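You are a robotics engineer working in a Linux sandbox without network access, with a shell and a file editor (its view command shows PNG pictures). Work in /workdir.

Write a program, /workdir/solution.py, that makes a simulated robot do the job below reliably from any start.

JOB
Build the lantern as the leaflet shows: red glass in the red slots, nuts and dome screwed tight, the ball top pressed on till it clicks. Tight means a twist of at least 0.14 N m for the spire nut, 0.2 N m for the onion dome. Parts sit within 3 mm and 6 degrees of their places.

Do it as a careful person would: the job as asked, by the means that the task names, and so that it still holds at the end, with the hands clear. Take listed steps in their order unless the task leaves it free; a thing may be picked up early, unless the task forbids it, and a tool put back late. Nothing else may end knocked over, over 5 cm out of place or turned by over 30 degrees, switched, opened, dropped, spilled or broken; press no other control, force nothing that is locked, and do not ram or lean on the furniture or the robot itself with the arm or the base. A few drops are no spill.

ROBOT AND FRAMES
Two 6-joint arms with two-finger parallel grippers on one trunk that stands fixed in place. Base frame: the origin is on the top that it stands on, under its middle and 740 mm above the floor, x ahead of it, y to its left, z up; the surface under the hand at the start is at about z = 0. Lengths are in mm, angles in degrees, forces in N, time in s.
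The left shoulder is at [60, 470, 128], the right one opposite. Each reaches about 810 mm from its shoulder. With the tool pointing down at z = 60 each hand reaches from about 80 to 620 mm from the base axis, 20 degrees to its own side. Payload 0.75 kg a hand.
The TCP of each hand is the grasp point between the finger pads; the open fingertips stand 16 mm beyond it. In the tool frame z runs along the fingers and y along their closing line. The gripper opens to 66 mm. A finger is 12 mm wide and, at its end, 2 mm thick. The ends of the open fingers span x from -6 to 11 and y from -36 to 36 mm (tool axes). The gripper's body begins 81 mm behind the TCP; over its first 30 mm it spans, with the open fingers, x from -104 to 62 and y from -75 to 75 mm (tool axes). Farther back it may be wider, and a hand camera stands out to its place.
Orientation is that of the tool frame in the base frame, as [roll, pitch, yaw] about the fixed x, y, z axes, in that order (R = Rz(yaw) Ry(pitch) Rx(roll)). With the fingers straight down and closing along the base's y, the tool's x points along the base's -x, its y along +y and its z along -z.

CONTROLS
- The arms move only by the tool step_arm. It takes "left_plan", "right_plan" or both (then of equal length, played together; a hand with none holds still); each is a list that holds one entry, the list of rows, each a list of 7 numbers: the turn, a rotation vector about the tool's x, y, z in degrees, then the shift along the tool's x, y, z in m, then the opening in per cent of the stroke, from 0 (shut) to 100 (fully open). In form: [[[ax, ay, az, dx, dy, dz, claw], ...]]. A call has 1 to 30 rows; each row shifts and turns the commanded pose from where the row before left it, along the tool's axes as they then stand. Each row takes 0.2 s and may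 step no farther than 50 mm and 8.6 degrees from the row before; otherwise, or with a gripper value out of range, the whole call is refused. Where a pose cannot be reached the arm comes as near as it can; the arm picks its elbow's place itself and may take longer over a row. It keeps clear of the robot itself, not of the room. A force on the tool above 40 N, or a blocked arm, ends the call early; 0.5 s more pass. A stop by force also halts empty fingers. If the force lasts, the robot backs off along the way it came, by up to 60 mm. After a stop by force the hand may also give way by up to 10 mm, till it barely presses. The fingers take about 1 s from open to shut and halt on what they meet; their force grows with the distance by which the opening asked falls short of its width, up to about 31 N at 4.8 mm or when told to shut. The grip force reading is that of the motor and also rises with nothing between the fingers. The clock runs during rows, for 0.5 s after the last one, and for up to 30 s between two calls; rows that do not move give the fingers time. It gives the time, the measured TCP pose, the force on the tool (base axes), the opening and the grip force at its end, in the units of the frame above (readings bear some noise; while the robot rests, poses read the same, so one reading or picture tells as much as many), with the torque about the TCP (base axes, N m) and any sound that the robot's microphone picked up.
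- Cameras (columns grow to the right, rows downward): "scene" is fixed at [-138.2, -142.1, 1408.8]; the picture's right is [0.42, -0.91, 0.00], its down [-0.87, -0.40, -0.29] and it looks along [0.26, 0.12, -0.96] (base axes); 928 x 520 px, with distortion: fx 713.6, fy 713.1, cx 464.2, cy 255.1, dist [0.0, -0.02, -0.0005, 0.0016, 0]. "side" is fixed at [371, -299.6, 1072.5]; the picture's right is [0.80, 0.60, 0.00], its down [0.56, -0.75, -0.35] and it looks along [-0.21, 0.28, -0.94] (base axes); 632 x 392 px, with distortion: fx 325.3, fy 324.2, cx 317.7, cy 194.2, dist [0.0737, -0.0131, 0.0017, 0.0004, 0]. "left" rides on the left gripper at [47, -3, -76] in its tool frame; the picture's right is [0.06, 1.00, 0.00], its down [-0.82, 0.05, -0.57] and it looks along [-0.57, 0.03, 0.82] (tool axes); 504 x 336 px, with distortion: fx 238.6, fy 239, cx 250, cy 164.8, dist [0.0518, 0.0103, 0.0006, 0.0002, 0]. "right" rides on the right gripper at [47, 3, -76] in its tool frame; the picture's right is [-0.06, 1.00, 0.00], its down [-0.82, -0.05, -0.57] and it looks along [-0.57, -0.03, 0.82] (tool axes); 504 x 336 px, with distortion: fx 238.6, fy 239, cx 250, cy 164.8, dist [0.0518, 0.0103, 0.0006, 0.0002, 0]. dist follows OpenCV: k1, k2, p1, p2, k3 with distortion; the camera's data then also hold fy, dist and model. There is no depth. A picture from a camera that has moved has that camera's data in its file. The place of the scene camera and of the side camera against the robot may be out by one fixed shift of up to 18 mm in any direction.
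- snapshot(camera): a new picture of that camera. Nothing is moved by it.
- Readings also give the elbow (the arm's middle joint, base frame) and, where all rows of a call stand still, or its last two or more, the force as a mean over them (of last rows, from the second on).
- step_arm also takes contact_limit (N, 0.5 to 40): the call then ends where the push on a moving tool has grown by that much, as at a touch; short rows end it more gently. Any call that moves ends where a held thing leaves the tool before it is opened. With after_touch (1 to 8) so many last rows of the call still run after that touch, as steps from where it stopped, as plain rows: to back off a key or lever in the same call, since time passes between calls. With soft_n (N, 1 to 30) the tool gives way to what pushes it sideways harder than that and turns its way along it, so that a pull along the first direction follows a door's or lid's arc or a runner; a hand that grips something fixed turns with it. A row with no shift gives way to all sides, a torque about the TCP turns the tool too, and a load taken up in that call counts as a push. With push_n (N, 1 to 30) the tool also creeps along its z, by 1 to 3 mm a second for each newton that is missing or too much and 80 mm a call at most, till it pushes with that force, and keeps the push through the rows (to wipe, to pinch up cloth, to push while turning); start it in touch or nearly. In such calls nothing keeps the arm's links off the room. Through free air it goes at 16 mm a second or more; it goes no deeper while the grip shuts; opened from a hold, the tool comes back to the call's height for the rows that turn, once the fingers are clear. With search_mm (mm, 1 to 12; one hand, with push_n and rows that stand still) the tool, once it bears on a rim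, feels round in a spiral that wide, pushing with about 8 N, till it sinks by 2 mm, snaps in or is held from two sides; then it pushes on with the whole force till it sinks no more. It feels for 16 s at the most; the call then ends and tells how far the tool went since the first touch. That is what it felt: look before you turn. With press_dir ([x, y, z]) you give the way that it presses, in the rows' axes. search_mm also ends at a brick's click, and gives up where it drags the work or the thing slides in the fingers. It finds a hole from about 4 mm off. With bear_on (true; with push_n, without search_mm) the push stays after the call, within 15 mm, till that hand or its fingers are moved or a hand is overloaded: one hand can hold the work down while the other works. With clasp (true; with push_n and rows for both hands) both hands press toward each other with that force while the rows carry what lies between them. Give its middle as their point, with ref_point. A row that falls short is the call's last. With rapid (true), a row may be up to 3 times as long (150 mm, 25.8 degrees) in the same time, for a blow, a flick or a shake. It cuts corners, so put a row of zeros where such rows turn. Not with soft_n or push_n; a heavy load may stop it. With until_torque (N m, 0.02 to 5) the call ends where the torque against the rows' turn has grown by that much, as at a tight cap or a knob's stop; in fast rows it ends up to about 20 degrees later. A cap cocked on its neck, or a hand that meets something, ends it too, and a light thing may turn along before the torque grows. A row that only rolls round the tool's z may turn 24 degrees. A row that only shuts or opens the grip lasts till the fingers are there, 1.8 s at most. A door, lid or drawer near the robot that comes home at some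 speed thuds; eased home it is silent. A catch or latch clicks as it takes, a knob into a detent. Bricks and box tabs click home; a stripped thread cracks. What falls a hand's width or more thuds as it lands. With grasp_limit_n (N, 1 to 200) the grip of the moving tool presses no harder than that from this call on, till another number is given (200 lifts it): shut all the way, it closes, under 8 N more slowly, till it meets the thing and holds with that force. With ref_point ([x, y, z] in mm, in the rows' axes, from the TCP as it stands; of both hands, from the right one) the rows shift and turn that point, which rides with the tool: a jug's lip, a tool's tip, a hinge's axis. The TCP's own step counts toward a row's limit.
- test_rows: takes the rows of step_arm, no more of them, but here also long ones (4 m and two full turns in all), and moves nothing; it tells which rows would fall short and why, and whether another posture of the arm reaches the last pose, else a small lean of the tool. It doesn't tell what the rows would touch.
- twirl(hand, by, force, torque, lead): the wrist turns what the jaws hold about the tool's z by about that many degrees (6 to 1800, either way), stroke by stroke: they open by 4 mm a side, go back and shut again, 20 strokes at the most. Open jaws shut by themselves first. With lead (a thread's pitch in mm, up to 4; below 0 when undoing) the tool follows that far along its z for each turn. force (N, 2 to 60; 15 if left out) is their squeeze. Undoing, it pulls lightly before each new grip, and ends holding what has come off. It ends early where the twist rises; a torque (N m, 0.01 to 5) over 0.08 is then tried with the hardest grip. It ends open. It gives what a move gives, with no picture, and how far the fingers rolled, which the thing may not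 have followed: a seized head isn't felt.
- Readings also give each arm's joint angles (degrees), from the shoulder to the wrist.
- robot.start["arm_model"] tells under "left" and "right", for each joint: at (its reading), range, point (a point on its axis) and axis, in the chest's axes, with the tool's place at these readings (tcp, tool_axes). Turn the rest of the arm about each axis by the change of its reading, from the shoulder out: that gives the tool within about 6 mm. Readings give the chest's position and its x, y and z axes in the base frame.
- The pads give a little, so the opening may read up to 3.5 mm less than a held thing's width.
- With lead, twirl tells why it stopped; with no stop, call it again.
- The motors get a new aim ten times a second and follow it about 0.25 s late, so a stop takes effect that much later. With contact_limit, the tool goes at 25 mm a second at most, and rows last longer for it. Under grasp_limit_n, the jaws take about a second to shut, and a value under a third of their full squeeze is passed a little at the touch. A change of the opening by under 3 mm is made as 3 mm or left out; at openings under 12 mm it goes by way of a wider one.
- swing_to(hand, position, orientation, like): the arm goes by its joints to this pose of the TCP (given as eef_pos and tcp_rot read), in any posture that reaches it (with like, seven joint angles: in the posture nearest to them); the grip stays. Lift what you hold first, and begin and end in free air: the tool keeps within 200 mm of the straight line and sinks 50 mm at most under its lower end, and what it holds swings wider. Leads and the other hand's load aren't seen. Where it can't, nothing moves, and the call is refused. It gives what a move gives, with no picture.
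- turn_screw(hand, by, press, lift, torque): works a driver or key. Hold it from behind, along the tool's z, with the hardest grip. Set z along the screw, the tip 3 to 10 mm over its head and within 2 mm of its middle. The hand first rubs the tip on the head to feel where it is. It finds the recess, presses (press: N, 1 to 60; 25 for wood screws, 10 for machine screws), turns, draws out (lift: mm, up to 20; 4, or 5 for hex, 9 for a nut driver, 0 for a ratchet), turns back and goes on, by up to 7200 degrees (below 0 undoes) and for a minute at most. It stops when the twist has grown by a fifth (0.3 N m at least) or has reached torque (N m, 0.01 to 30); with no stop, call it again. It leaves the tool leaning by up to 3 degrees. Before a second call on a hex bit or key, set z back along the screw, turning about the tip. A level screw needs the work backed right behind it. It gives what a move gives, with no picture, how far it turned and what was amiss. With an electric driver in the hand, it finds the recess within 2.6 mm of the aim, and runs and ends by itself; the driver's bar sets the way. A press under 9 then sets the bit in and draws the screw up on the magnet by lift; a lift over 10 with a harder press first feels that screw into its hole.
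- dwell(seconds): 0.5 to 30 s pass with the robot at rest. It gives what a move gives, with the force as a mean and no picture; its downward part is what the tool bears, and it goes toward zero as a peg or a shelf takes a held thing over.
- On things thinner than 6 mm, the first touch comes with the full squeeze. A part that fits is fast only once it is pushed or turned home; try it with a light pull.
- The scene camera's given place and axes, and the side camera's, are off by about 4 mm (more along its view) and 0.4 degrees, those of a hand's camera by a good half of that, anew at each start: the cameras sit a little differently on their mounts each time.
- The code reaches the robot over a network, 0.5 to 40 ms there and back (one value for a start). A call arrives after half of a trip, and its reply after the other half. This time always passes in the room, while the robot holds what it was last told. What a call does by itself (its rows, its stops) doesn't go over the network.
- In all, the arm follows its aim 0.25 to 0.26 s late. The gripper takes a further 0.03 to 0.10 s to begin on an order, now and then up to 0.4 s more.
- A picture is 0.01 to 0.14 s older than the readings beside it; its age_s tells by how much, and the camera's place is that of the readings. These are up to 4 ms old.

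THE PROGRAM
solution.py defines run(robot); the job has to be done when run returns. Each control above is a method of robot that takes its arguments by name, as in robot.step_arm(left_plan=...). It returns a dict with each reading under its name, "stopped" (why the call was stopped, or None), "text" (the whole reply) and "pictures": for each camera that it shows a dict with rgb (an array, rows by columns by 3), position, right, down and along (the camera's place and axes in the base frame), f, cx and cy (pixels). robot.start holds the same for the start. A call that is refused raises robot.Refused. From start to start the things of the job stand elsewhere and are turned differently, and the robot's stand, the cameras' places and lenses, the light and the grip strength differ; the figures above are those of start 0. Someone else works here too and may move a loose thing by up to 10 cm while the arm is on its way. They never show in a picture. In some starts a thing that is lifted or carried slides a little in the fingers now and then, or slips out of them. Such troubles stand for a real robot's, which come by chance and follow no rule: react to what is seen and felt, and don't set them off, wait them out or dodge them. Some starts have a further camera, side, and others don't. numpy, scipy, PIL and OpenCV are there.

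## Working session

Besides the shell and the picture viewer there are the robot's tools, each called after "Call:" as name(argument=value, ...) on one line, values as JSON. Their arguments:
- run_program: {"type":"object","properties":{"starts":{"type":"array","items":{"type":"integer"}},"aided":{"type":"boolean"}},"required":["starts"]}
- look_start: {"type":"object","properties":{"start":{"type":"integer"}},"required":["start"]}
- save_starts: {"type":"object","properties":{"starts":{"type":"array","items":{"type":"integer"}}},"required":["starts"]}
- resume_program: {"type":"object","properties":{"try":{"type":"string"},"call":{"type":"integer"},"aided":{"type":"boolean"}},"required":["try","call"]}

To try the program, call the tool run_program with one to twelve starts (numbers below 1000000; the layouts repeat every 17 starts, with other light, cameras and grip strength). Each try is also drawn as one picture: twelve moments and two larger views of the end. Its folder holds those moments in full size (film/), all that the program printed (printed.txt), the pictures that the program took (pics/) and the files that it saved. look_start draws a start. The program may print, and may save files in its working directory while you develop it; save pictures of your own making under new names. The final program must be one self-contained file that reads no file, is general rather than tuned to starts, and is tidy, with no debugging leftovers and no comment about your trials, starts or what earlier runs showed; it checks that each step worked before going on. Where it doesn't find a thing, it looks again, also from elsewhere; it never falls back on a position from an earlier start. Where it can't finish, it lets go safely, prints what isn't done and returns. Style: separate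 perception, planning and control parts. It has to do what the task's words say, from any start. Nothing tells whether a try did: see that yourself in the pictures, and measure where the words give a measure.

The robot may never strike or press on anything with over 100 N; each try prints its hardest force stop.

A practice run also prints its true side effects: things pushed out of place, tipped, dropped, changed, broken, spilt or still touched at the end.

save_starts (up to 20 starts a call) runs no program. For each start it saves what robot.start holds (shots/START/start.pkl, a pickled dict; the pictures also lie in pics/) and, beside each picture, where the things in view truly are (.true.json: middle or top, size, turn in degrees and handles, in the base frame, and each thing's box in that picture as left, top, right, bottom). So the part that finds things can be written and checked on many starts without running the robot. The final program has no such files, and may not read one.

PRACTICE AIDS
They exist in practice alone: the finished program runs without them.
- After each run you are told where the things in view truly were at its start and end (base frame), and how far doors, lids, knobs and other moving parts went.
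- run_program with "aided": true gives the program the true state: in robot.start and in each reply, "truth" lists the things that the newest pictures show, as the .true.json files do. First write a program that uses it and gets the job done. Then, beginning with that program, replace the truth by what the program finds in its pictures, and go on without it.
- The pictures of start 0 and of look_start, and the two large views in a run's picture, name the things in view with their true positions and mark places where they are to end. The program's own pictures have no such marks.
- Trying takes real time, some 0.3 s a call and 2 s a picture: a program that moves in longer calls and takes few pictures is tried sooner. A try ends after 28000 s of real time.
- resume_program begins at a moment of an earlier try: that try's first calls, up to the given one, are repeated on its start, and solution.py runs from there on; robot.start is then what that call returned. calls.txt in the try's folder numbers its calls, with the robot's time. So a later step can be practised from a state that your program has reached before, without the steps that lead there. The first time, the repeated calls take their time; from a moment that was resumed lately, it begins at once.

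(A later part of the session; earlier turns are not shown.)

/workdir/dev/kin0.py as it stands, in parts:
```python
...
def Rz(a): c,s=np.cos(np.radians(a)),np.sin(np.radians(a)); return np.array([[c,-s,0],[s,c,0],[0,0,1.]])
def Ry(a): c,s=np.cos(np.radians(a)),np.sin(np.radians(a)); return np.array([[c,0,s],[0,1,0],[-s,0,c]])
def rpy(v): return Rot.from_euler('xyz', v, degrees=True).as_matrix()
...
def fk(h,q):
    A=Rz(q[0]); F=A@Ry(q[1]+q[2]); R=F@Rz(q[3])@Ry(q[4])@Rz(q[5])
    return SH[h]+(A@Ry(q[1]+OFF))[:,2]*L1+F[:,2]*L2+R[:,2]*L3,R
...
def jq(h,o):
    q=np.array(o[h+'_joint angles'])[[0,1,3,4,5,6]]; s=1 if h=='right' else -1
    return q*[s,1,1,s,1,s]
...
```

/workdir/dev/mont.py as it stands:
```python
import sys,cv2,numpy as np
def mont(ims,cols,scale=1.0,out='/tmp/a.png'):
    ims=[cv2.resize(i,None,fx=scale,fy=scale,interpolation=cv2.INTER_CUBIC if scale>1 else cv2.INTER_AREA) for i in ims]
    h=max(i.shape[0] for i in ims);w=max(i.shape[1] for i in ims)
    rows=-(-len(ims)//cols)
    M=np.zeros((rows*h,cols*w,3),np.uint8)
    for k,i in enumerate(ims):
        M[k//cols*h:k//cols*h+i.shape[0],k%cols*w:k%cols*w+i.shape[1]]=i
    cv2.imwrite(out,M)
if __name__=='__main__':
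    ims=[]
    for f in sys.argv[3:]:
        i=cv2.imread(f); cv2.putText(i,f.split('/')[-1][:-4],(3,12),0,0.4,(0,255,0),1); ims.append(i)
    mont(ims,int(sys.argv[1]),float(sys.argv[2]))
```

View /tmp/a.png

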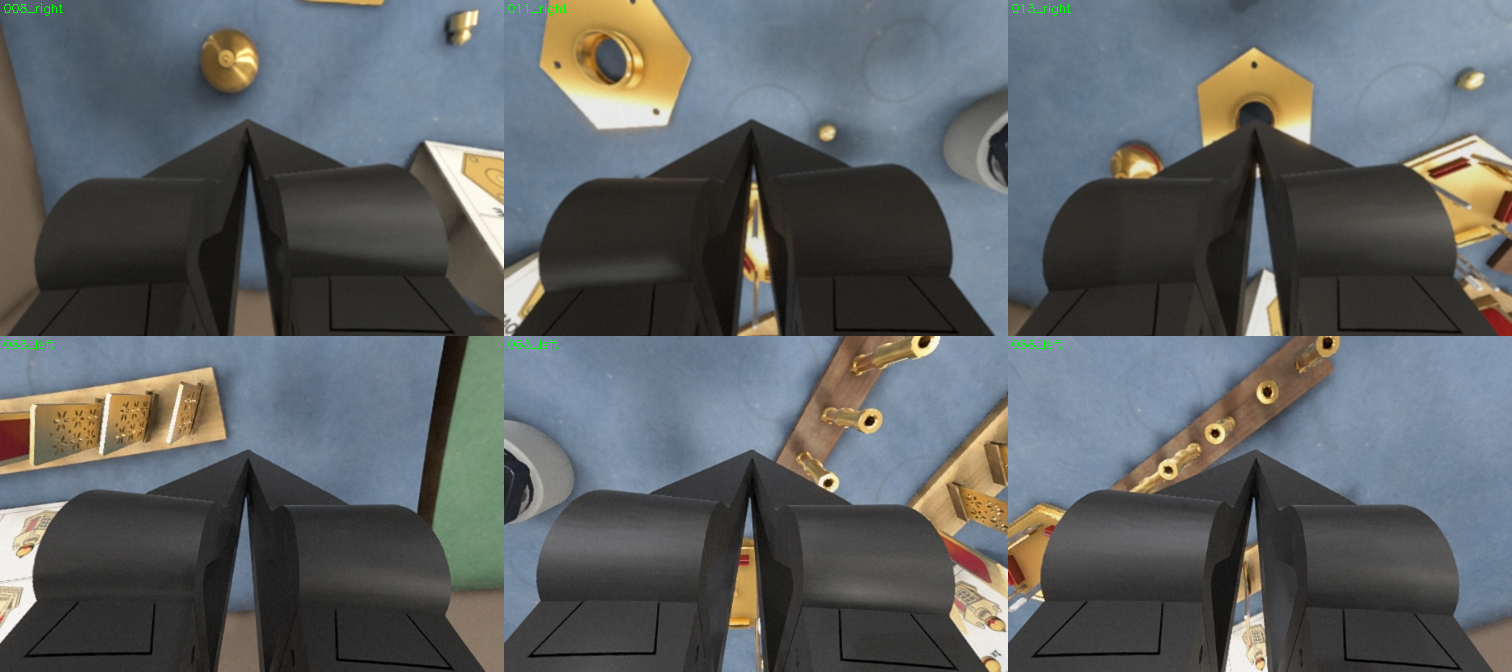

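```bash
cd /workdir/src; cat > a_geometry.py <<'EOF'
"""Builds the candle lantern with two arms and their hand cameras.

Lengths are in mm and angles in degrees. A pose is a 4 x 4 matrix; a twist is a shift (3)
followed by a rotation vector (3).
"""
import itertools

import cv2
import numpy as np
from scipy.spatial import ConvexHull
from scipy.spatial.transform import Rotation

RAD = np.pi / 180


# ======================================================================================
# Geometry
# ======================================================================================

def pose(shift=(0, 0, 0), rotation=None):
    T = np.eye(4)
    T[:3, 3] = shift
    if rotation is not None:
        T[:3, :3] = rotation
    return T


def turn(axis, angle):
    """The pose that turns about the axis 0 (x), 1 (y) or 2 (z)."""
    T = np.eye(4)
    i, j = (axis + 1) % 3, (axis + 2) % 3
    T[i, i] = T[j, j] = np.cos(angle * RAD)
    T[j, i] = np.sin(angle * RAD)
    T[i, j] = -T[j, i]
    return T


def planar(x, y, yaw=0.0, z=0.0):
    return pose((x, y, z)) @ turn(2, yaw)


def inverse(T):
    return pose(-T[:3, :3].T @ T[:3, 3], T[:3, :3].T)


def carry(T, points):
    return np.asarray(points, float) @ T[:3, :3].T + T[:3, 3]


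def from_twist(twist):
    return pose(twist[:3], cv2.Rodrigues(np.asarray(twist[3:], float) * RAD)[0])


def to_twist(T):
    return np.r_[T[:3, 3], Rotation.from_matrix(T[:3, :3]).as_rotvec(degrees=True)]


def unit(v):
    return v / (np.linalg.norm(v, axis=-1, keepdims=True) + 1e-12)


def heading(v):
    return np.arctan2(v[1], v[0]) / RAD


def wrap(angle, period=360.0):
    return (angle + period / 2) % period - period / 2


def angle_between(a, b):
    return np.arccos(np.clip(unit(a) @ unit(b), -1, 1)) / RAD


def polar(radius, angle, z=0.0):
    return np.array([radius * np.cos(angle * RAD), radius * np.sin(angle * RAD), z])


def lifted(T, height):
    return pose((0, 0, height)) @ T


class Block:
    """A convex solid with flat faces, given by its corners."""

    def __init__(self, corners, weight=1.0):
        self.corners = np.asarray(corners, float)
        self.weight = weight
        hull = ConvexHull(self.corners)
        self.planes = np.unique(hull.equations.round(5), axis=0)
        self.edges = []
        for face, neighbours in enumerate(hull.neighbors):
            for k, other in enumerate(neighbours):
                n1, n2 = hull.equations[face, :3], hull.equations[other, :3]
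                if other > face and n1 @ n2 < 0.99:
                    a, b = self.corners[np.delete(hull.simplices[face], k)]
                    self.edges.append((a, b, n1, n2))

    def moved(self, T):
        return Block(carry(T, self.corners), self.weight)

    def edge_samples(self, eye, pitch):
        """Rows of point, tangent, outward direction and outline flag, for the edges seen from the eye."""
        rows = []
        for a, b, n1, n2 in self.edges:
            front1, front2 = n1 @ (eye - a) > 0, n2 @ (eye - a) > 0
            if front1 or front2:
                rows.append(line_samples(a, b, n1 + n2, front1 != front2, eye, pitch))
        return rows


class Lathe:
    """A turned solid about an upright axis; the profile (radius, z) runs up the outside."""

    def __init__(self, profile, at=(0, 0, 0), weight=1.0):
        self.profile = np.asarray(profile, float)
        self.at = np.asarray(at, float)
        self.weight = weight
        step = np.diff(self.profile, axis=0)
        self.normals = unit(np.c_[step[:, 1], -step[:, 0]])
        self.cones = np.array([[*self.at[:2], a[1] + self.at[2], b[1] + self.at[2], a[0], (b[0] - a[0]) / (b[1] - a[1])]
                               for a, b in zip(self.profile, self.profile[1:]) if b[1] > a[1]])

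    def moved(self, T):
        return Lathe(self.profile, carry(T, self.at), self.weight)

    def edge_samples(self, eye, pitch):
        rows = []
        for x, y, z0, z1, r0, slope in self.cones:
            away = eye[:2] - (x, y)
            cosine = (r0 + slope * (eye[2] - z0)) / (np.hypot(*away) + 1e-9)
            for side in (-1, 1) if abs(cosine) < 1 else ():
                out = polar(1, heading(away) + side * np.arccos(cosine) / RAD)
                a, b = (x, y, z0) + r0 * out, (x, y, z1) + (r0 + slope * (z1 - z0)) * out
                rows.append(line_samples(a, b, out - (0, 0, slope), True, eye, pitch))
        for (r, z), n1, n2 in zip(self.profile[1:], self.normals, self.normals[1:]):
            centre = self.at + (0, 0, z)
            count = max(8, int(2 * np.pi * r / (pitch * np.linalg.norm(eye - centre))))
            angles = np.arange(count) * 2 * np.pi / count
            out = np.c_[np.cos(angles), np.sin(angles), np.zeros(count)]
            points = centre + r * out
            normals = [n[0] * out + (0, 0, n[1]) for n in (n1, n2)]
            front1, front2 = [np.sum(n * (eye - points), axis=1) > 0 for n in normals]
            outline = front1 != front2
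            tangents = np.c_[-out[:, 1], out[:, 0], out[:, 2]]
            rows.append(np.c_[points, tangents, normals[0] + normals[1], outline][outline | (front1 & (n1 @ n2 < 0.75))])
        return rows


def line_samples(a, b, outward, outline, eye, pitch):
    count = int(np.linalg.norm(unit(a - eye) - unit(b - eye)) / pitch + 0.6)
    points = a + (b - a) * ((np.arange(count) + 0.5) / max(count, 1))[:, None]
    return np.c_[points, np.tile([*unit(b - a), *outward, outline], (count, 1))]


def box(xs, ys, zs, weight=1.0):
    return Block(list(itertools.product(xs, ys, zs)), weight)


def hexagon(radius, zs, weight=1.0):
    return Block([polar(radius, 60 * k, z) for k in range(6) for z in zs], weight)


class Shape:
    """A rigid set of solids."""

    def __init__(self, solids):
        self.solids = list(solids)
        blocks = [s.planes for s in self.solids if isinstance(s, Block)]
        self.planes = np.vstack(blocks + [np.zeros((0, 4))])
        self.first_plane = np.cumsum([0] + [len(b) for b in blocks])[:-1]
        self.cones = np.vstack([s.cones for s in self.solids if isinstance(s, Lathe)] + [np.zeros((0, 6))])
        corners = [s.corners for s in self.solids if isinstance(s, Block)]
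        corners += [[(x + r, y + r, z1), (x - r, y - r, z0)]
                    for x, y, z0, z1, r0, k in self.cones for r in [max(r0, r0 + k * (z1 - z0))]]
        low, high = np.vstack(corners).min(axis=0), np.vstack(corners).max(axis=0)
        self.low, self.high = low, high
        self.centre, self.radius = (low + high) / 2, np.linalg.norm(high - low) / 2

    def hit(self, eye, ends, reach=1.0, shrink=0.0):
        """Which of the rays from the eye through the ends meet a solid within reach times their length."""
        result = np.zeros(len(ends), bool)
        near = np.linalg.norm(np.cross(unit(ends - eye), self.centre - eye), axis=1) < self.radius - min(shrink, 0)
        d = (ends - eye)[near] + 1e-9
        met = np.zeros(len(d), bool)
        if len(self.planes):
            rate = d @ self.planes[:, :3].T
            t = -(self.planes[:, :3] @ eye + self.planes[:, 3] + shrink) / rate
            enter = np.maximum.reduceat(np.where(rate < 0, t, 0), self.first_plane, axis=1)
            leave = np.minimum.reduceat(np.where(rate > 0, t, reach), self.first_plane, axis=1)
            met |= (np.maximum(enter, 0) < np.minimum(leave, reach)).any(axis=1)
        if len(self.cones):
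            x, y, z0, z1, r0, slope = self.cones.T
            dx, dy, dz = d.T[:, :, None]
            ta, tb = (z0 + shrink / 4 - eye[2]) / dz, (z1 - shrink / 4 - eye[2]) / dz
            enter, leave = np.maximum(np.minimum(ta, tb), 0), np.minimum(np.maximum(ta, tb), reach)
            ox, oy, r = eye[0] - x, eye[1] - y, r0 - shrink + slope * (eye[2] - z0)
            a = dx * dx + dy * dy - (slope * dz) ** 2
            b = ox * dx + oy * dy - r * slope * dz
            c = ox * ox + oy * oy - r * r
            nearest = np.clip(-b / np.maximum(a, 1e-9), enter, np.maximum(enter, leave))
            met |= ((enter < leave) & ((a * nearest + 2 * b) * nearest + c < 0)).any(axis=1)
        result[near] = met
        return result

    def edge_samples(self, eye, pitch):
        rows = [np.c_[r, np.full(len(r), s.weight)] for s in self.solids if s.weight for r in s.edge_samples(eye, pitch)]
        return np.vstack(rows + [np.zeros((0, 11))])

EOF
cat > c_tracker.py <<'EOF'

# ======================================================================================
# Perception: fitting shapes to pictures
# ======================================================================================

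class Picture:
    """A camera picture with its lens model, its table mask and its edge maps."""

    def __init__(self, data):
        self.rgb = np.asarray(data["rgb"], np.float32)
        self.height, self.width = self.rgb.shape[:2]
        self.focal = np.array([data["f"], data.get("fy", data["f"])])
        self.middle = np.array([data["cx"], data["cy"]])
        self.dist = np.array(data.get("dist", [0] * 5), float)
        smooth = cv2.GaussianBlur(self.rgb, (0, 0), 0.6)
        self.gradient = np.dstack([cv2.Scharr(smooth, -1, 1, 0), cv2.Scharr(smooth, -1, 0, 1)]) / 32
        red, green, blue = np.moveaxis(cv2.GaussianBlur(self.rgb, (0, 0), 0.8), 2, 0)
        total = red + green + blue + 20
        self.blueness = (blue - red) / total
        self.redness = (red - 2 * green + blue) / total
        self.light = total / 3
        level = max(np.median(self.blueness[self.blueness > 0.06]), 0.09) if np.any(self.blueness > 0.06) else 0.15
        self.table = np.clip((self.blueness / level - 0.25) / 0.45, 0, 1).astype(np.float32)
        self.edge_maps = {}

    def project(self, points):
        x, y = (points[:, :2] / np.maximum(points[:, 2:], 1)).T
        k1, k2, p1, p2, _ = self.dist
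        r2 = x * x + y * y
        scale = 1 + np.minimum(r2, 3) * (k1 + k2 * np.minimum(r2, 3))
        return np.c_[x * scale + 2 * p1 * x * y + p2 * (r2 + 2 * x * x),
                     y * scale + 2 * p2 * x * y + p1 * (r2 + 2 * y * y)] * self.focal + self.middle

    def rays(self, pixels):
        """The directions of the pixels, with a depth of 1."""
        pixels = np.asarray(pixels, float).reshape(-1, 2)
        rays = np.c_[(pixels - self.middle) / self.focal, np.ones(len(pixels))]
        for _ in range(6):
            rays[:, :2] += 0.85 * (pixels - self.project(rays)) / self.focal
        return rays

    def inside(self, pixels, margin=3):
        return np.all((pixels >= margin) & (pixels <= (self.width - 1 - margin, self.height - 1 - margin)), axis=-1)

    def edge_map(self, blur):
        """Per pixel: the edge strength with its doubled direction (2), and the table mask's slope (2)."""
        if blur not in self.edge_maps:
            gx, gy = self.gradient[..., :3], self.gradient[..., 3:]
            a, b = np.sum(gx * gx - gy * gy, axis=2), 2 * np.sum(gx * gy, axis=2)
            strength = np.sqrt(np.hypot(a, b)) + 1e-3
            gain = 1 / (strength * (strength + 14))
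            maps = np.dstack([a * gain, b * gain, cv2.Scharr(self.table, -1, 1, 0) / 16, cv2.Scharr(self.table, -1, 0, 1) / 16])
            self.edge_maps[blur] = cv2.GaussianBlur(maps, (0, 0), blur) * np.hypot(1, blur)
        return self.edge_maps[blur]


def sample(image, pixels):
    """Bilinear values of an image at a 2-D array of pixels."""
    pixels = pixels.astype(np.float32)
    return cv2.remap(image, pixels[..., 0], pixels[..., 1], cv2.INTER_LINEAR)


def covered(others, ends, reach=1.0, shrink=0.0):
    """Which rays from the camera to the ends meet one of the (shape, pose in the camera) pairs."""
    result = np.zeros(len(ends), bool)
    for shape, T in others:
        back = inverse(T)
        result |= shape.hit(back[:3, 3], carry(back, ends), reach, shrink)
    return result


class Outline:
    """The visible edge points of a shape at a pose in the camera, and how they move with a twist of it."""

    def __init__(self, picture, shape, T, others, spacing=3.0):
        self.picture = picture
        eye = inverse(T)[:3, 3]
        rows = shape.edge_samples(eye, spacing / picture.focal[0])
        points = carry(T, rows[:, :3])
        keep = (points[:, 2] > 20) & picture.inside(picture.project(points))
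        rows, points = rows[keep], points[keep]
        keep = ~shape.hit(eye, rows[:, :3], 0.997, 0.25) & ~covered(others, points, 0.99, -0.6)
        rows, points = rows[keep], points[keep]
        self.local, self.weight = rows[:, :3], rows[:, 10]
        self.pixels = picture.project(points)
        along = unit(picture.project(points + 0.1 * rows[:, 3:6] @ T[:3, :3].T) - self.pixels)
        out = picture.project(points + 0.1 * rows[:, 6:9] @ T[:3, :3].T) - self.pixels
        normals = along[:, ::-1] * (1, -1)
        self.normals = normals * np.where(np.sum(normals * out, axis=1) < 0, -1, 1)[:, None]
        beside = picture.rays(self.pixels + 2.5 * self.normals)
        self.on_table = (rows[:, 9] > 0) & ~covered([(shape, T)] + others, beside, 2000)
        self.motion = np.stack([(picture.project(carry(T @ from_twist(step), self.local)) - self.pixels) / 0.01
                                for step in 0.01 * np.eye(6)], axis=2)

    def scores(self, twists, blur):
        """How well the edge points lie on edges of the picture after each of the twists."""
        pick = slice(None, None, max(1, len(self.local) // 250))
        pixels = self.pixels[pick] + np.tensordot(twists, self.motion[pick], (1, 2))
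        nx, ny = self.normals[pick].T
        table = 1.5 * self.on_table[pick]
        wanted = np.c_[nx * nx - ny * ny, 2 * nx * ny, nx * table, ny * table] * self.weight[pick, None]
        found = sample(self.picture.edge_map(blur), pixels)
        return found.reshape(len(twists), -1) @ wanted.ravel().astype(np.float32) / self.weight[pick].sum()

    def candidates(self, reach=4.0, step=0.5):
        """For each point, the offsets along its normal at which the picture has an edge, and their strengths."""
        offsets = np.arange(-reach - step, reach + 1.5 * step, step)
        along = self.normals[:, None, ::-1] * (1, -1)
        pixels = self.pixels[:, None] + offsets[None, :, None] * self.normals[:, None]
        gradient = sum(sample(self.picture.gradient, pixels + k * along) for k in (-1, 0, 1)) / 3
        across, lengthwise = [np.linalg.norm(gradient[..., :3] * d[..., :1] + gradient[..., 3:] * d[..., 1:], axis=2)
                              for d in (self.normals[:, None], along)]
        left, middle, right = across[:, :-2], across[:, 1:-1], across[:, 2:]
        peak = (middle >= left) & (middle > right)
        places = offsets[1:-1] + step * np.clip((left - right) / (2 * (left + right - 2 * middle) - 1e-6), -0.5, 0.5)
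        strength = np.maximum(middle - lengthwise[:, 1:-1] - 2, 0)
        strength = strength / (strength + 10)
        outer, inner = [sample(self.picture.table, pixels[:, 1:-1] + k * self.normals[:, None]) for k in (2, -1.5)]
        strength *= np.where(self.on_table[:, None], 0.35 + 1.3 * np.clip(outer - inner, 0, 1), 1)
        return places, strength * peak


class Fit:
    """A shape's pose in the camera, the information that the picture gave on it, and how well it matches."""

    def __init__(self, T, information, match, count, cost):
        self.T, self.information, self.match, self.count, self.cost = T, information, match, count, cost


def rough_twists(outline, covariance, rng, keep=3):
    """The twists, drawn from the covariance and then bred, that bring the outline best onto edges."""
    root = np.linalg.cholesky(covariance)
    spread = np.sqrt(np.mean(np.sum((outline.motion @ root) ** 2, axis=(1, 2))))
    blur = next(b for b in (1.0, 2.0, 4.0) if spread < 3 * b or b == 4.0)
    draws, step = 1.3 * rng.standard_normal((2000 if spread > 2 else 300, 6)), 0.45
    draws[0] = 0
    while True:
        for _ in range(2):
            merit = outline.scores(draws @ root.T, blur) - 0.004 * np.sum(draws ** 2, axis=1)
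            best = draws[np.argsort(-merit)[:25]]
            draws = np.vstack([best, np.repeat(best, 20, axis=0) + step * rng.standard_normal((500, 6))])
            step *= 0.7
        if blur == 1.0:
            break
        blur /= 2
    chosen = []
    for twist in best @ root.T:
        if all(np.abs(outline.motion @ (twist - other)).mean() > 0.8 for other in chosen):
            chosen.append(twist)
    return chosen[:keep]


def refine(picture, shape, expected, covariance, others, twist):
    """Pulls the outline onto the nearest edges, starting at expected @ twist."""
    stiffness = np.linalg.inv(covariance)
    for widths in ((2.0, 1.5, 1.2, 1.0), (1.0, 0.8, 0.7, 0.7)):
        outline = Outline(picture, shape, expected @ from_twist(twist), others)
        count = len(outline.local)
        if count < 8:
            return None
        places, strengths = outline.candidates()
        slopes = np.einsum("ni,nij->nj", outline.normals, outline.motion)
        trust = outline.weight * min(1.0, (30 / count) ** 0.7) / 0.5 ** 2
        change = np.zeros(6)
        for width in widths:
            shares = strengths * np.exp(-0.5 * ((places - (slopes @ change)[:, None]) / width) ** 2)
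            support = shares.sum(axis=1)
            targets = np.sum(shares * places, axis=1) / (support + 1e-9)
            weights = trust * support / (support + 0.2)
            information = slopes.T @ (slopes * weights[:, None])
            change = np.linalg.solve(information + stiffness, slopes.T @ (weights * targets) - stiffness @ twist)
        twist = to_twist(from_twist(twist) @ from_twist(change))
    match = np.average(np.minimum(shares.max(axis=1) / 0.5, 1), weights=outline.weight)
    return Fit(expected @ from_twist(twist), information, match, count, twist @ stiffness @ twist)


def locate(picture, shape, expected, covariance, others):
    """Fits a shape near its expected pose in the camera; the covariance is that of a twist in its own axes."""
    covariance = covariance + 1e-4 * np.eye(6)
    outline = Outline(picture, shape, expected, others)
    if len(outline.local) < 8:
        return None
    starts = rough_twists(outline, covariance, np.random.default_rng(0))
    fits = [refine(picture, shape, expected, covariance, others, twist) for twist in starts]
    return max((f for f in fits if f), key=lambda f: f.match - 0.003 * f.cost, default=None)

EOF
cat > b_parts.py <<'EOF'

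# ======================================================================================
# The kit and the gripper
# ======================================================================================

PLATE_TOP = 16.0
ROD_CIRCLE = 63.0
LONG_ROD, SHORT_ROD = 126.0, 92.0
SLOT_CIRCLE = ROD_CIRCLE * np.cos(30 * RAD)
SLOT_TOP = 24.0


def base_solids():
    """The base, with the long rods at 0, 120 and 240 degrees."""
    solids = [hexagon(86, (0, 8)), hexagon(80, (8, PLATE_TOP)),
              Lathe([(0, 16), (4, 16), (4, 22), (0, 22)], weight=0.5)]
    for k in range(6):
        top = SHORT_ROD if k % 2 else LONG_ROD
        solids.append(Lathe([(0, 16), (3, 16), (3, top - 1), (2.2, top), (0, top)], polar(ROD_CIRCLE, 60 * k)))
        slot = turn(2, 60 * k + 30) @ pose((SLOT_CIRCLE, 0, 0))
        solids += [box((side * 2, side * 5), (-22, 22), (PLATE_TOP, SLOT_TOP), 0.6).moved(slot) for side in (-1, 1)]
    return solids


def finger_solids(side):
    """One finger with the gripper shut, in the tool frame."""
    blade = [(x, y, 16) for x in (-6, 6) for y in (0, 2)] + [(x, y, -50) for x in (-20, 20) for y in (0, 18)]
    knuckle = itertools.product((-20, 32), (2, 24), (-81, -52))
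    return [Block(np.array(list(points)) * (1, side, 1), weight) for points, weight in ((blade, 1), (knuckle, 0))]

EOF
cd ../dev; cat > lib.py <<'EOF'
import glob,os,pickle,json,time,sys
for f in sorted(glob.glob('/workdir/src/[a-y]_*.py')): exec(compile(open(f).read(),f,'exec'))
from mont import mont
np.set_printoptions(linewidth=200,suppress=True,precision=2)
def campose(d):
    u,_,v=np.linalg.svd(np.array([d['right'],d['down'],d['along']]).T); return pose(d['position'],u@v)
def loadpic(f):
    d=json.load(open(f[:-4]+'.json')); d['rgb']=cv2.imread(f)[...,::-1].copy(); return d
def draw(pic,items,s=2,crop=None,others=[],gamma=1,sp=3):
    im=cv2.resize((255*(pic.rgb[...,::-1]/255)**gamma).astype(np.uint8),None,fx=s,fy=s,interpolation=cv2.INTER_CUBIC)
    for i,(sh,T) in enumerate(items):
        o=Outline(pic,sh,T,others+items[:i]+items[i+1:],sp)
        for p,t in zip(o.pixels,o.on_table): cv2.circle(im,tuple(((p+.5)*s*16-8).astype(int)),10 if s<4 else 16,(0,255,0) if t else (255,0,255),-1,cv2.LINE_AA,4)
    if crop is not None:
        x0,y0,x1,y1=[max(0,int(c*s)) for c in crop]; im=im[y0:y1,x0:x1]
    return im
EOF
cat > t1.py <<'EOF'
from lib import *
import kin0
BASE=Shape(base_solids()); FI=[Shape(finger_solids(s)) for s in(-1,1)]
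out=[];ims=[]
for s in (0,2,4):
    L=pickle.load(open(f'../runs/004_start{s}/log.pkl','rb'))
    t=[t for t in json.load(open(f'../shots/{s}/pics/000_scene.true.json'))['things'] if 'base' in t['name']][0]
    B=planar(*t['centre'][:2],t['yaw']+(60 if len(sys.argv)<2 else 0))
    for e in L:
        if e['tag']!='base': continue
        h=e['h'];pic=Picture(e['pic']);C=campose(e['pic']);H=pose(e['o'][h+'_eef_pos'],kin0.rpy(e['o'][h+'_tcp_rot']))
        oth=[(f,inverse(C)@H@pose((0,sd*33,0))) for f,sd in zip(FI,(-1,1))]
        best=None;t0=time.time()
        for yaw in (0,60):
            E=inverse(C)@B@turn(2,yaw)
            def A(T):
                return np.array([to_twist(inverse(E)@inverse(T@from_twist(d)@inverse(T)@C)@B@turn(2,yaw))/.01 for d in .01*np.eye(6)]).T
            J=A(H); f=locate(pic,BASE,E,J@np.diag(np.array([4,4,4,2,2,3.])**2)@J.T,oth)
            if f and (best is None or f.match>best[0].match): best=(f,yaw)
        f,yaw=best; Ct=B@turn(2,yaw)@inverse(f.T); Ht=Ct@inverse(C)@H
        d=np.r_[Ht[:3,3]-H[:3,3],to_twist(Ht@inverse(H))[3:]]
        if s==0 and len(out)<24: print(s,h,yaw,'m%.2f'%f.match,f.count,d,kin0.jq(h,e['o']),'%.2f'%(time.time()-t0))
        out.append(dict(s=s,h=h,H=H,C=C,f=f,q=kin0.jq(h,e['o']),B=B@turn(2,yaw),yaw=yaw,cmd=e['q'],pic=e['pic']))
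        if len(out) in(1,3,22,25): ims.append(draw(pic,[(BASE,f.T)]+oth))
mont(ims,2); pickle.dump([{**o,'f':vars(o['f'])} for o in out],open('/tmp/fits.pkl','wb'))
print(np.array([o['f'].match for o in out]), [o['yaw'] for o in out])
EOF
python3 t1.py
```

```text
0 right 0 m0.64 900 [ 1.69  1.78  0.83  0.67  1.27 -2.6 ] [ 65.5   7.2  88.1  -2.4  51.6 162.5] 0.78
0 right 0 m0.71 915 [-0.95  3.65  0.83  0.28  0.63 -3.16] [ 72.3  17.2  66.3  -3.1  80.5 101.7] 0.35
0 right 0 m0.72 909 [-3.72 -0.75 -0.04 -0.46 -0.66 -3.44] [ 62.8  39.3  32.7  -0.3 119.1 -12.5] 0.23
0 right 0 m0.73 911 [-1.21 -2.44 -2.08  0.62  0.83 -2.95] [ 47.5   4.3  94.8   7.8  56.1 -96.9] 0.24
0 right 0 m0.74 968 [ 0.82 -2.45 -1.51  0.54  1.03 -3.14] [  50.     9.7   82.9    6.1   61.3 -129.9] 0.27
0 right 0 m0.67 998 [-2.65 -1.76 -1.57  0.37  0.44 -3.09] [ 54.6   9.8  89.    2.   65.7 -34.1] 0.39
0 right 0 m0.68 925 [-0.1   3.62  0.93  0.51  1.03 -2.73] [ 71.3   9.8  85.9  -5.6  56.5 118.7] 0.36
0 right 0 m0.72 953 [-2.4  -2.07 -1.06 -0.13 -0.21 -3.45] [ 54.3  30.6  46.9  -0.1 101.1 -49.1] 0.28
0 right 0 m0.70 872 [-2.77 -1.49 -1.51  0.39  0.72 -3.15] [ 52.5  -5.9 102.8   3.8  63.1 -50.4] 0.24
0 right 0 m0.72 988 [-2.88 -2.41  0.15  0.08  0.04 -3.21] [ 58.5  15.9  71.    0.4  86.4 -44.9] 0.21
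0 right 0 m0.69 839 [ 0.83  3.43 -0.11  0.49  0.69 -2.94] [ 70.3  33.4  49.4  -3.2  76.2 120.2] 0.40
0 right 0 m0.71 936 [-0.84  3.93  0.71  0.52  0.79 -2.98] [ 73.5   8.7  86.9  -5.3  63.3 109.3] 0.24
0 right 0 m0.70 1078 [-1.08  3.31  0.54  0.2   0.42 -3.14] [73.1 27.4 60.8 -2.9 80.1 99.7] 0.26
0 right 0 m0.70 949 [-2.56 -2.82  0.22 -0.41 -0.43 -3.33] [ 52.7  22.7  61.   -0.8 101.  -44.9] 0.20
0 right 0 m0.71 1023 [-3.52 -0.17 -1.02 -0.24 -0.31 -3.2 ] [62.4 25.  64.3  1.6 92.2  1.9] 0.27
0 right 0 m0.72 967 [-3.07 -0.02 -1.08 -0.18 -0.12 -3.3 ] [60.7 25.  65.6 -0.1 90.5  0.4] 0.61
0 right 0 m0.70 990 [-2.79 -0.72 -1.17  0.07 -0.09 -3.32] [58.8 24.2 66.7 -1.4 89.1 -1.6] 0.57
0 right 0 m0.71 980 [-2.94 -0.38 -1.47 -0.08 -0.13 -3.29] [60.4 24.1 65.2 -0.5 90.7 -0.3] 0.48
0 left 0 m0.66 894 [ 2.56  1.1  -0.93  1.38 -1.4  -2.69] [-49.1  -8.8 107.2  -3.9  63.3  53.7] 0.56
0 left 0 m0.66 1042 [ 1.96  1.48 -1.17  0.73 -1.13 -2.79] [-54.2  16.7  74.3  -0.3  84.8  53.3] 0.52
0 left 0 m0.68 1085 [ 2.51 -0.74 -2.52  0.73 -0.87 -2.66] [-52.4  24.2  65.3  -0.7  83.8  89.9] 0.23
0 left 0 m0.75 896 [ 1.2  -3.25 -1.86  1.08 -1.28 -2.33] [-53.9  29.5  49.3  -1.2  86.  121.4] 0.48
0 left 0 m0.69 1067 [ 1.32  0.81 -1.47  0.65 -0.96 -2.62] [-57.   28.7  52.4   0.5 100.8  37.6] 0.55
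0 left 0 m0.69 880 [ 1.48  2.12  0.16  1.02 -1.12 -2.68] [-55.2   1.6  87.6  -0.4  84.4  18.6] 0.42
[0.64 0.71 0.72 0.73 0.74 0.67 0.68 0.72 0.7  0.72 0.69 0.71 0.7  0.7  0.71 0.72 0.7  0.71 0.66 0.66 0.68 0.75 0.69 0.69 0.73 0.64 0.69 0.63 0.69 0.72 0.72 0.65 0.7  0.73 0.71 0.71 0.56 0.56 0.54
 0.64 0.59 0.66 0.63 0.58 0.63 0.61 0.6  0.6  0.63 0.56 0.65 0.61 0.6  0.62 0.66 0.63 0.7  0.65 0.69 0.75 0.68 0.72 0.74 0.65 0.7  0.65 0.64 0.73 0.67 0.67 0.68 0.68 0.6  0.61 0.56 0.66 0.63 0.66
 0.7  0.64 0.66 0.65 0.64 0.63 0.65 0.59 0.69 0.68 0.63 0.67 0.62 0.6  0.69 0.62 0.67 0.66 0.66 0.7  0.62 0.69 0.59 0.65 0.71 0.68 0.62 0.64 0.63 0.63] [0, 0, 0, 0, 0, 0, 0, 0, 0, 0, 0, 0, 0, 0, 0, 0, 0, 0, 0, 0, 0, 0, 0, 0, 0, 0, 0, 0, 0, 0, 0, 0, 0, 0, 0, 0, 0, 0, 0, 0, 0, 0, 0, 0, 0, 0, 0, 0, 0, 0, 0, 0, 0, 0, 0, 0, 0, 0, 0, 0, 0, 0, 0, 0, 0, 0, 0, 0, 0, 0, 0, 0, 0, 0, 0, 0, 0, 0, 0, 0, 0, 0, 0, 0, 0, 0, 0, 0, 0, 0, 0, 0, 0, 0, 0, 0, 0, 0, 0, 0, 0, 0, 0, 0, 0, 0, 0, 0]
```

View /tmp/a.png

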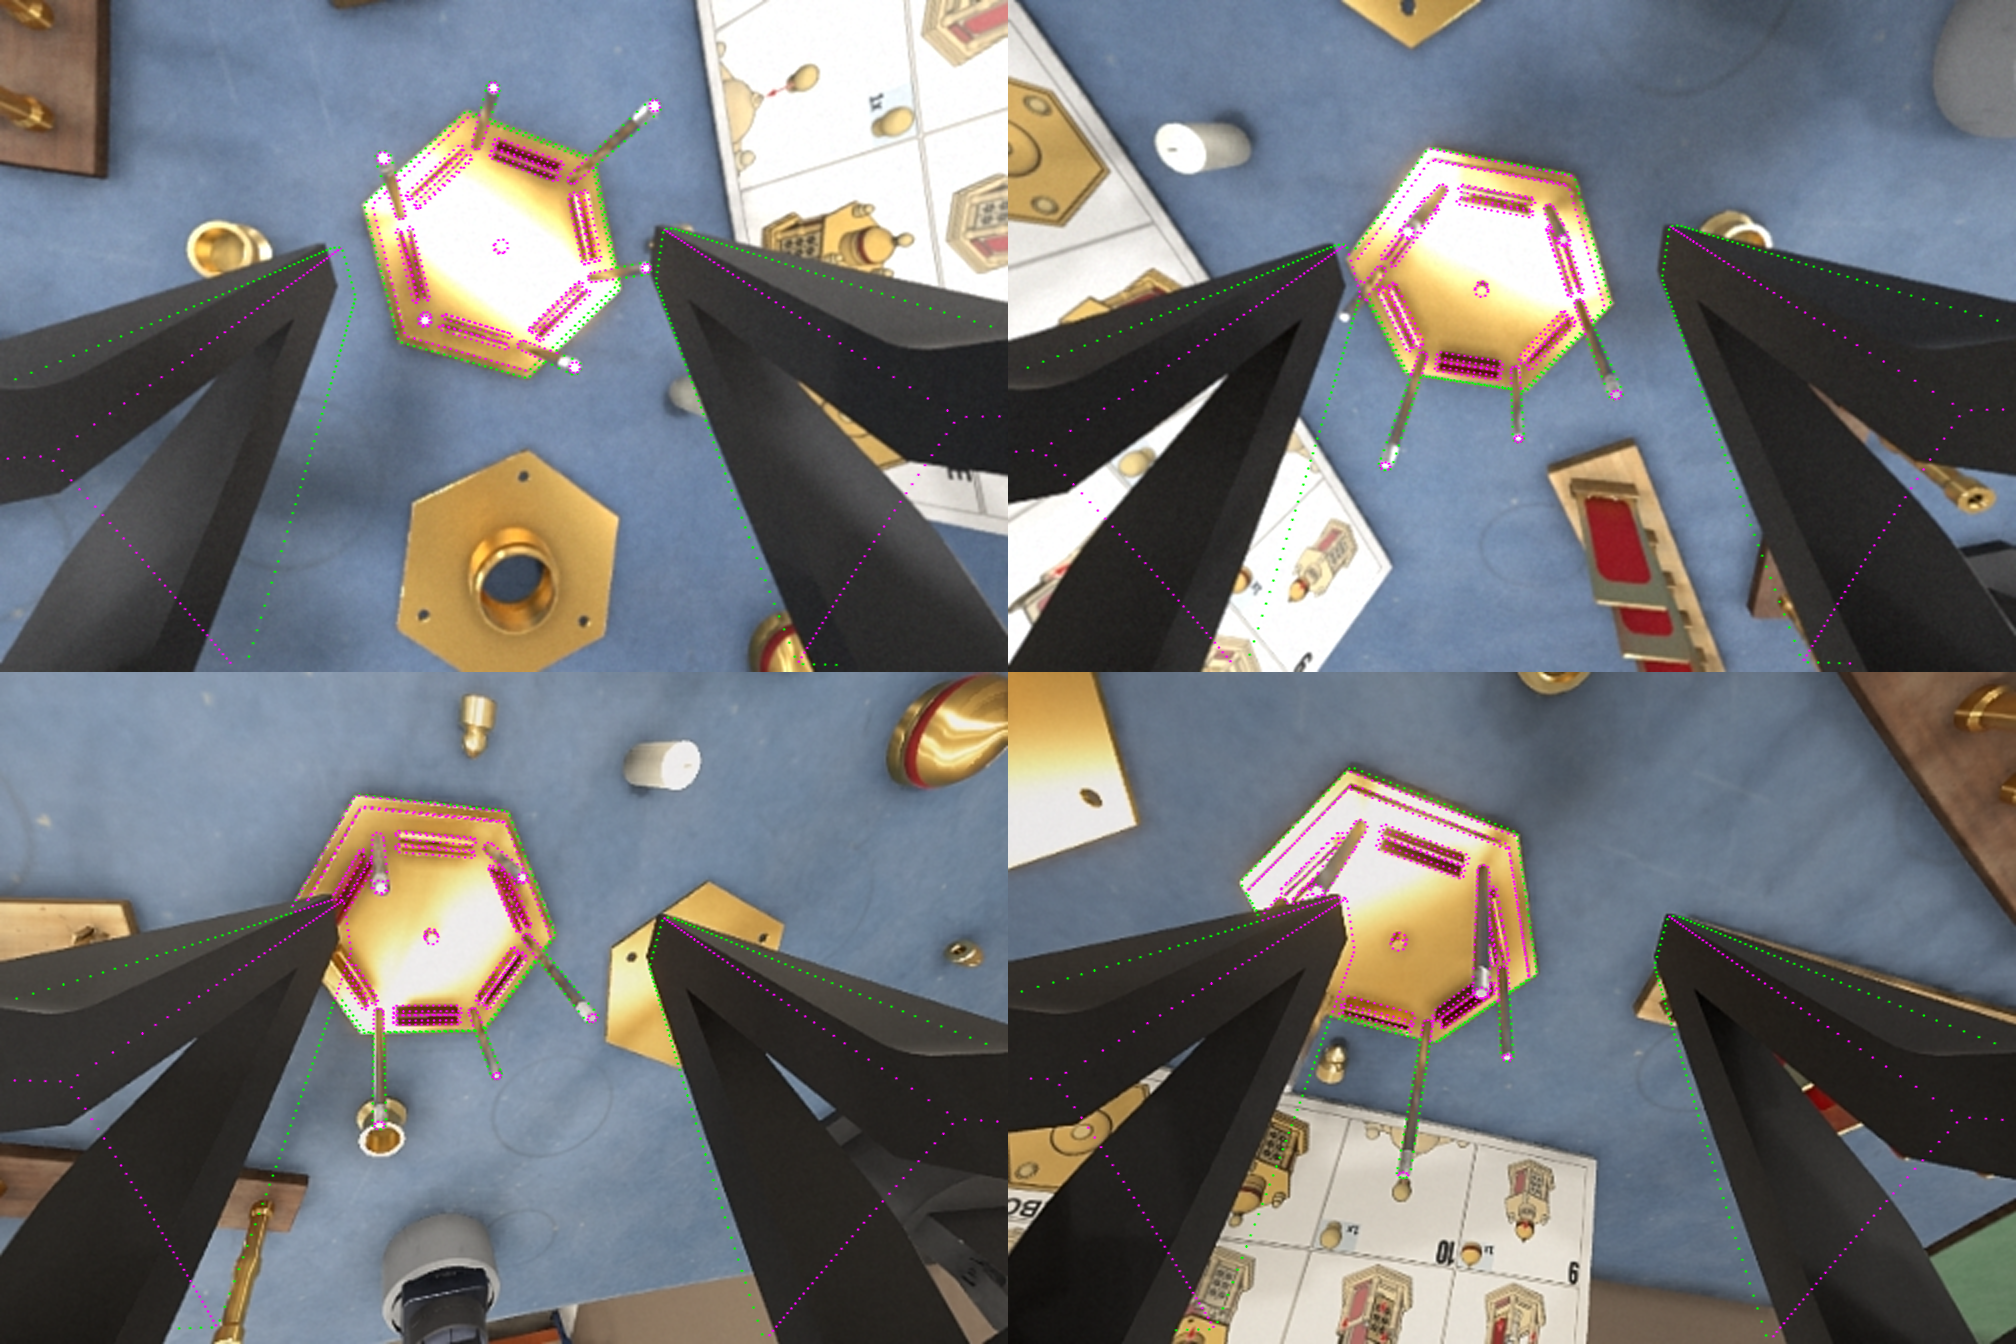

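```bash
cd /workdir/dev; cat >> lib.py <<'EOF'
def tune(make,x0,views,steps,rounds=3,cov=np.diag([2,2,2,.7,.7,.7])**2):
    """views: list of [pic,T,others]; coordinate search on sharp edge score."""
    x=dict(x0)
    def score(x,update=False):
        sh=make(**x); t=0
        for v in views:
            f=refine(v[0],sh,v[1],cov if len(v)<4 else v[3],v[2],np.zeros(6))
            if f is None: continue
            t+=f.match
            if update: v[1]=f.T
        return t/len(views)
    for r in range(rounds):
        score(x,True)
        for k,st in steps.items():
            st=st/(1.4**r); ds=np.array([-1,0,1.])*st; sc=[score({**x,k:x[k]+d}) for d in ds]
            a,b,_=np.polyfit(ds,sc,2); x[k]=round(x[k]+(np.clip(-b/2/a,-st,st) if a<0 else ds[np.argmax(sc)]),2)
        print({k:float(v) for k,v in x.items()},round(score(x,True),3),flush=True)
    return x
EOF
cat > t2.py <<'EOF'
from lib import *
FI=[Shape(finger_solids(s)) for s in(-1,1)]
D=pickle.load(open('/tmp/fits.pkl','rb'))
V=[[Picture(d['pic']),d['f']['T'],[(f,inverse(d['C'])@d['H']@pose((0,sd*33,0))) for f,sd in zip(FI,(-1,1))]] for d in D[::5]]
def make(z1,r2,z2,rc,zs,rr,sc,w0,w1,sl,st,pr,pz,zl,ch):
    solids = [hexagon(86, (0, z1)), hexagon(r2, (z1, z2)), Lathe([(0, z2), (pr, z2), (pr, pz), (0, pz)], weight=0.5)]
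    for k in range(6):
        top = zs if k % 2 else zl
        solids.append(Lathe([(0, z2), (rr, z2), (rr, top - ch), (rr-ch, top), (0, top)], polar(rc, 60 * k)))
        slot = turn(2, 60 * k + 30) @ pose((sc, 0, 0))
        solids += [box((side * w0, side * w1), (-sl, sl), (z2, st), 0.6).moved(slot) for side in (-1, 1)]
    return Shape(solids)
x=dict(z1=8,r2=80,z2=16,rc=63,zs=92,rr=3,sc=54.6,w0=2,w1=5,sl=22,st=24,pr=4,pz=22,zl=126,ch=.8)
tune(make,x,V,dict(z1=1.5,r2=.7,z2=1,rc=.5,zs=1,rr=.4,sc=.5,w0=.5,w1=.5,sl=1,st=1.5,pr=.5,pz=1.5,zl=1,ch=.5),4)
EOF
time python3 t2.py
```

```text
{'z1': 8.39, 'r2': 80.62, 'z2': 16.31, 'rc': 62.61, 'zs': 91.38, 'rr': 2.7, 'sc': 54.43, 'w0': 1.96, 'w1': 4.5, 'sl': 21.0, 'st': 25.5, 'pr': 4.5, 'pz': 20.5, 'zl': 125.79, 'ch': 0.65} 0.697
{'z1': 9.05, 'r2': 80.41, 'z2': 15.6, 'rc': 62.6, 'zs': 91.67, 'rr': 2.66, 'sc': 54.27, 'w0': 2.32, 'w1': 4.14, 'sl': 20.29, 'st': 25.77, 'pr': 4.45, 'pz': 19.43, 'zl': 125.9, 'ch': 0.67} 0.718
{'z1': 8.72, 'r2': 80.39, 'z2': 15.46, 'rc': 62.57, 'zs': 91.64, 'rr': 2.66, 'sc': 54.2, 'w0': 2.38, 'w1': 3.96, 'sl': 19.85, 'st': 25.84, 'pr': 4.44, 'pz': 18.66, 'zl': 125.86, 'ch': 0.69} 0.72
{'z1': 8.63, 'r2': 80.41, 'z2': 15.82, 'rc': 62.54, 'zs': 91.7, 'rr': 2.65, 'sc': 54.14, 'w0': 2.56, 'w1': 3.98, 'sl': 19.8, 'st': 26.39, 'pr': 4.43, 'pz': 18.11, 'zl': 125.9, 'ch': 0.67} 0.722
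real	2m42.144s
user	2m37.059s
sys	0m0.365s
```

```bash
cd /workdir/dev; python3 - <<'EOF'
import re
s=open('../src/b_parts.py').read()
s=s.replace("ROD_CIRCLE = 63.0","ROD_CIRCLE = 62.6").replace("SLOT_TOP = 24.0","SLOT_TOP = 26.0").replace("hexagon(86, (0, 8)), hexagon(80, (8, PLATE_TOP))","hexagon(86, (0, 8.5)), hexagon(80.4, (8.5, PLATE_TOP))")
s=s.replace("[(0, 16), (4, 16), (4, 22), (0, 22)], weight=0.5","[(0, 16), (4.3, 16), (4.3, 21), (0, 21)], weight=0.2").replace("[(0, 16), (3, 16), (3, top - 1), (2.2, top), (0, top)]","[(0, 16), (2.65, 16), (2.65, top - 0.7), (2, top), (0, top)]").replace("(side * 2, side * 5), (-22, 22)","(side * 2.4, side * 4), (-20, 20)")
s=s.replace("SHORT_ROD = 126.0, 92.0","SHORT_ROD = 126.0, 91.7")
open('../src/b_parts.py','w').write(s)
EOF
sed -i 's/for yaw in (0,60)/for yaw in (0,)/; s/if s==0 and len(out)<24/if 0/; s/^print(np.array.*//' t1.py; python3 t1.py; cat > t3.py <<'EOF'
from lib import *
import kin0
from scipy.optimize import least_squares
D=pickle.load(open('/tmp/fits.pkl','rb'))
def grav(h,q):
    # lever arms (m) about joints 2,3,5 and roll
    a=np.sin((q[1]+11.3)*RAD)*.306; b=np.sin((q[1]+q[2])*RAD)*.3; R=kin0.fk(h,q)[1]; F=kin0.Rz(q[0])@kin0.Ry(q[1]+q[2])
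    m=np.cross(R[:,2]*.2,[0,0,-1]); y=kin0.Rz(q[0])[:,1]
    return np.array([0,2.2*a+1.3*b+.4*m@y,1.3*b+.4*m@y,.4*m@F[:,2],.4*m@(F@kin0.Rz(q[3]))[:,1],0])
for mode in ('off','off+grav','off+grav+scale','off+grav+scale+lash'):
  print(mode)
  for s in (0,2,4):
    E=[d for d in D if d['s']==s]
    prev={}
    for d in E: d['dir']=np.sign(d['cmd']-prev.get(d['h'],d['cmd'])); prev[d['h']]=d['cmd']; d['g']=grav(d['h'],d['q'])
    def res(x,raw=False):
        out=[]
        for d in E:
            h=d['h']; a=x[4+24*(h=='left'):][:24]
            dq=a[:6]+(a[12:18]*d['g'] if 'grav' in mode else 0)+(a[18:24]*d['dir'] if 'lash' in mode else 0)
            H=pose(*kin0.fk(h,d['q']+dq))@inverse(pose(*kin0.fk(h,d['q'])))@d['H']
            C=H@inverse(d['H'])@d['C']@from_twist(a[6:12])
            B=d['B']@planar(*x[:3]); T=d['f']['T'].copy(); 
            if 'scale' in mode: T[:3,3]*=1+x[3]/100
            t=to_twist(inverse(T)@inverse(C)@B)
            out.append(t if raw else np.linalg.cholesky(np.linalg.inv(np.linalg.inv(d['f']['information'])+np.diag([.3,.3,.3,.05,.05,.05])**2)).T@t)
        if raw: return np.array(out)
        return np.r_[np.concatenate(out),x/np.r_[.3,.3,.3,1,np.tile([2]*6+[2,2,2,.3,.3,.3]+[2]*6+[.3]*6,2)]]
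    r=least_squares(res,np.zeros(52)); x=r.x
    print(s,'rms',res(x,True).std(0),'chi %.2f'%r.fun.std(),'base',x[:4])
    if 'scale' in mode:
      for k in(0,1): print('   q',x[4+24*k:][:6],'cam',x[10+24*k:][:6],'g',x[17+24*k:][:4],'l',x[22+24*k:][:6] if 'lash' in mode else '')
print(np.mean([np.sqrt(np.diag(np.linalg.inv(d['f']['information']))) for d in D],0))
EOF
python3 t3.py
```

```text
off
0 rms [0.29 0.31 0.41 0.11 0.11 0.1 ] chi 0.73 base [-0.18 -0.33  0.16  0.  ]
2 rms [0.32 0.44 0.37 0.14 0.16 0.1 ] chi 0.88 base [-0.9  -0.42  0.11 -0.  ]
4 rms [0.39 0.36 0.51 0.15 0.15 0.13] chi 0.92 base [ 0.7  -1.04 -0.34  0.  ]
off+grav
0 rms [0.3  0.3  0.41 0.1  0.1  0.1 ] chi 0.71 base [-0.24 -0.25  0.13 -0.  ]
2 rms [0.32 0.44 0.38 0.14 0.16 0.1 ] chi 0.87 base [-0.71 -0.51  0.09 -0.  ]
4 rms [0.39 0.36 0.4  0.16 0.14 0.12] chi 0.87 base [ 0.22 -0.64 -0.29 -0.  ]
off+grav+scale
0 rms [0.26 0.29 0.38 0.09 0.1  0.1 ] chi 0.67 base [-0.26 -0.26  0.14 -0.59]
   q [ 0.11 -0.04  0.17 -0.26 -0.09  3.16] cam [ 2.17 -2.47  1.5  -0.04 -0.02  0.04] g [ 0.01 -0.25 -0.28 -0.85] l 
   q [-0.48  0.34  0.44  1.09 -0.25  2.07] cam [ 1.09 -1.67  0.15 -0.15  0.17  0.17] g [-0.07 -0.73  0.53 -2.12] l 
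2 rms [0.34 0.41 0.34 0.15 0.16 0.1 ] chi 0.84 base [-0.69 -0.55  0.11 -0.57]
   q [-0.43 -0.02  0.21  0.49  0.52  4.22] cam [-0.26 -1.92 -2.31  0.14  0.12  0.24] g [ 0.03 -0.01 -1.42 -0.41] l 
   q [ 0.83 -0.1   0.37 -1.31  0.46 -2.4 ] cam [ 2.74 -1.79 -5.22 -0.55 -0.06 -0.17] g [-0.24 -0.47  0.09 -0.03] l 
4 rms [0.39 0.34 0.4  0.17 0.15 0.12] chi 0.86 base [ 0.23 -0.65 -0.29 -0.25]
   q [-0.3   0.23  0.15  0.09  0.75 -0.96] cam [-1.27 -1.01  0.78 -0.1  -0.01  0.02] g [-0.28 -0.7  -0.3  -0.93] l 
   q [-0.41 -1.63  0.79 -0.43 -2.4  -1.88] cam [ 1.57 -1.95 -1.76 -0.42 -0.16 -0.24] g [0.73 0.48 0.79 1.73] l 
off+grav+scale+lash
0 rms [0.25 0.22 0.36 0.09 0.1  0.08] chi 0.60 base [-0.24 -0.25  0.16 -0.63]
   q [ 0.11 -0.05  0.24 -0.26 -0.14  3.13] cam [ 2.14 -2.39  1.41 -0.04 -0.01  0.04] g [ 0.04 -0.29 -0.38 -1.  ] l [-0.01 -0.02 -0.01 -0.01  0.02 -0.07]
   q [-0.5   0.36  0.66  1.12 -0.34  2.01] cam [ 1.08 -1.54 -0.16 -0.16  0.14  0.15] g [-0.09 -1.06  0.23 -2.13] l [-0.01 -0.02 -0.04 -0.    0.01 -0.07]
2 rms [0.31 0.4  0.34 0.14 0.15 0.09] chi 0.82 base [-0.62 -0.56  0.11 -0.66]
   q [-0.44  0.05  0.33  0.49  0.52  4.2 ] cam [-0.25 -2.01 -2.04  0.14  0.13  0.24] g [-0.08 -0.3  -1.58 -0.3 ] l [-0.01  0.02 -0.01 -0.03 -0.02 -0.06]
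   q [ 0.83 -0.03  0.36 -1.31  0.45 -2.4 ] cam [ 2.7  -1.8  -5.07 -0.54 -0.06 -0.17] g [-0.3  -0.48  0.56  0.06] l [-0.    0.01 -0.    0.02 -0.01 -0.02]
4 rms [0.36 0.31 0.41 0.17 0.14 0.1 ] chi 0.81 base [ 0.15 -0.55 -0.24 -0.29]
   q [-0.31  0.26  0.13  0.11  0.75 -1.02] cam [-1.27 -0.99  0.88 -0.12 -0.    0.02] g [-0.29 -0.67 -0.15 -1.39] l [-0.01  0.    0.01 -0.04  0.01 -0.07]
   q [-0.42 -1.46  1.01 -0.4  -2.44 -1.95] cam [ 1.57 -1.98 -1.65 -0.42 -0.18 -0.24] g [0.45 0.1  0.52 1.75] l [ 0.01  0.02 -0.02 -0.02 -0.02 -0.05]
[0.19 0.2  0.41 0.17 0.16 0.14]
```

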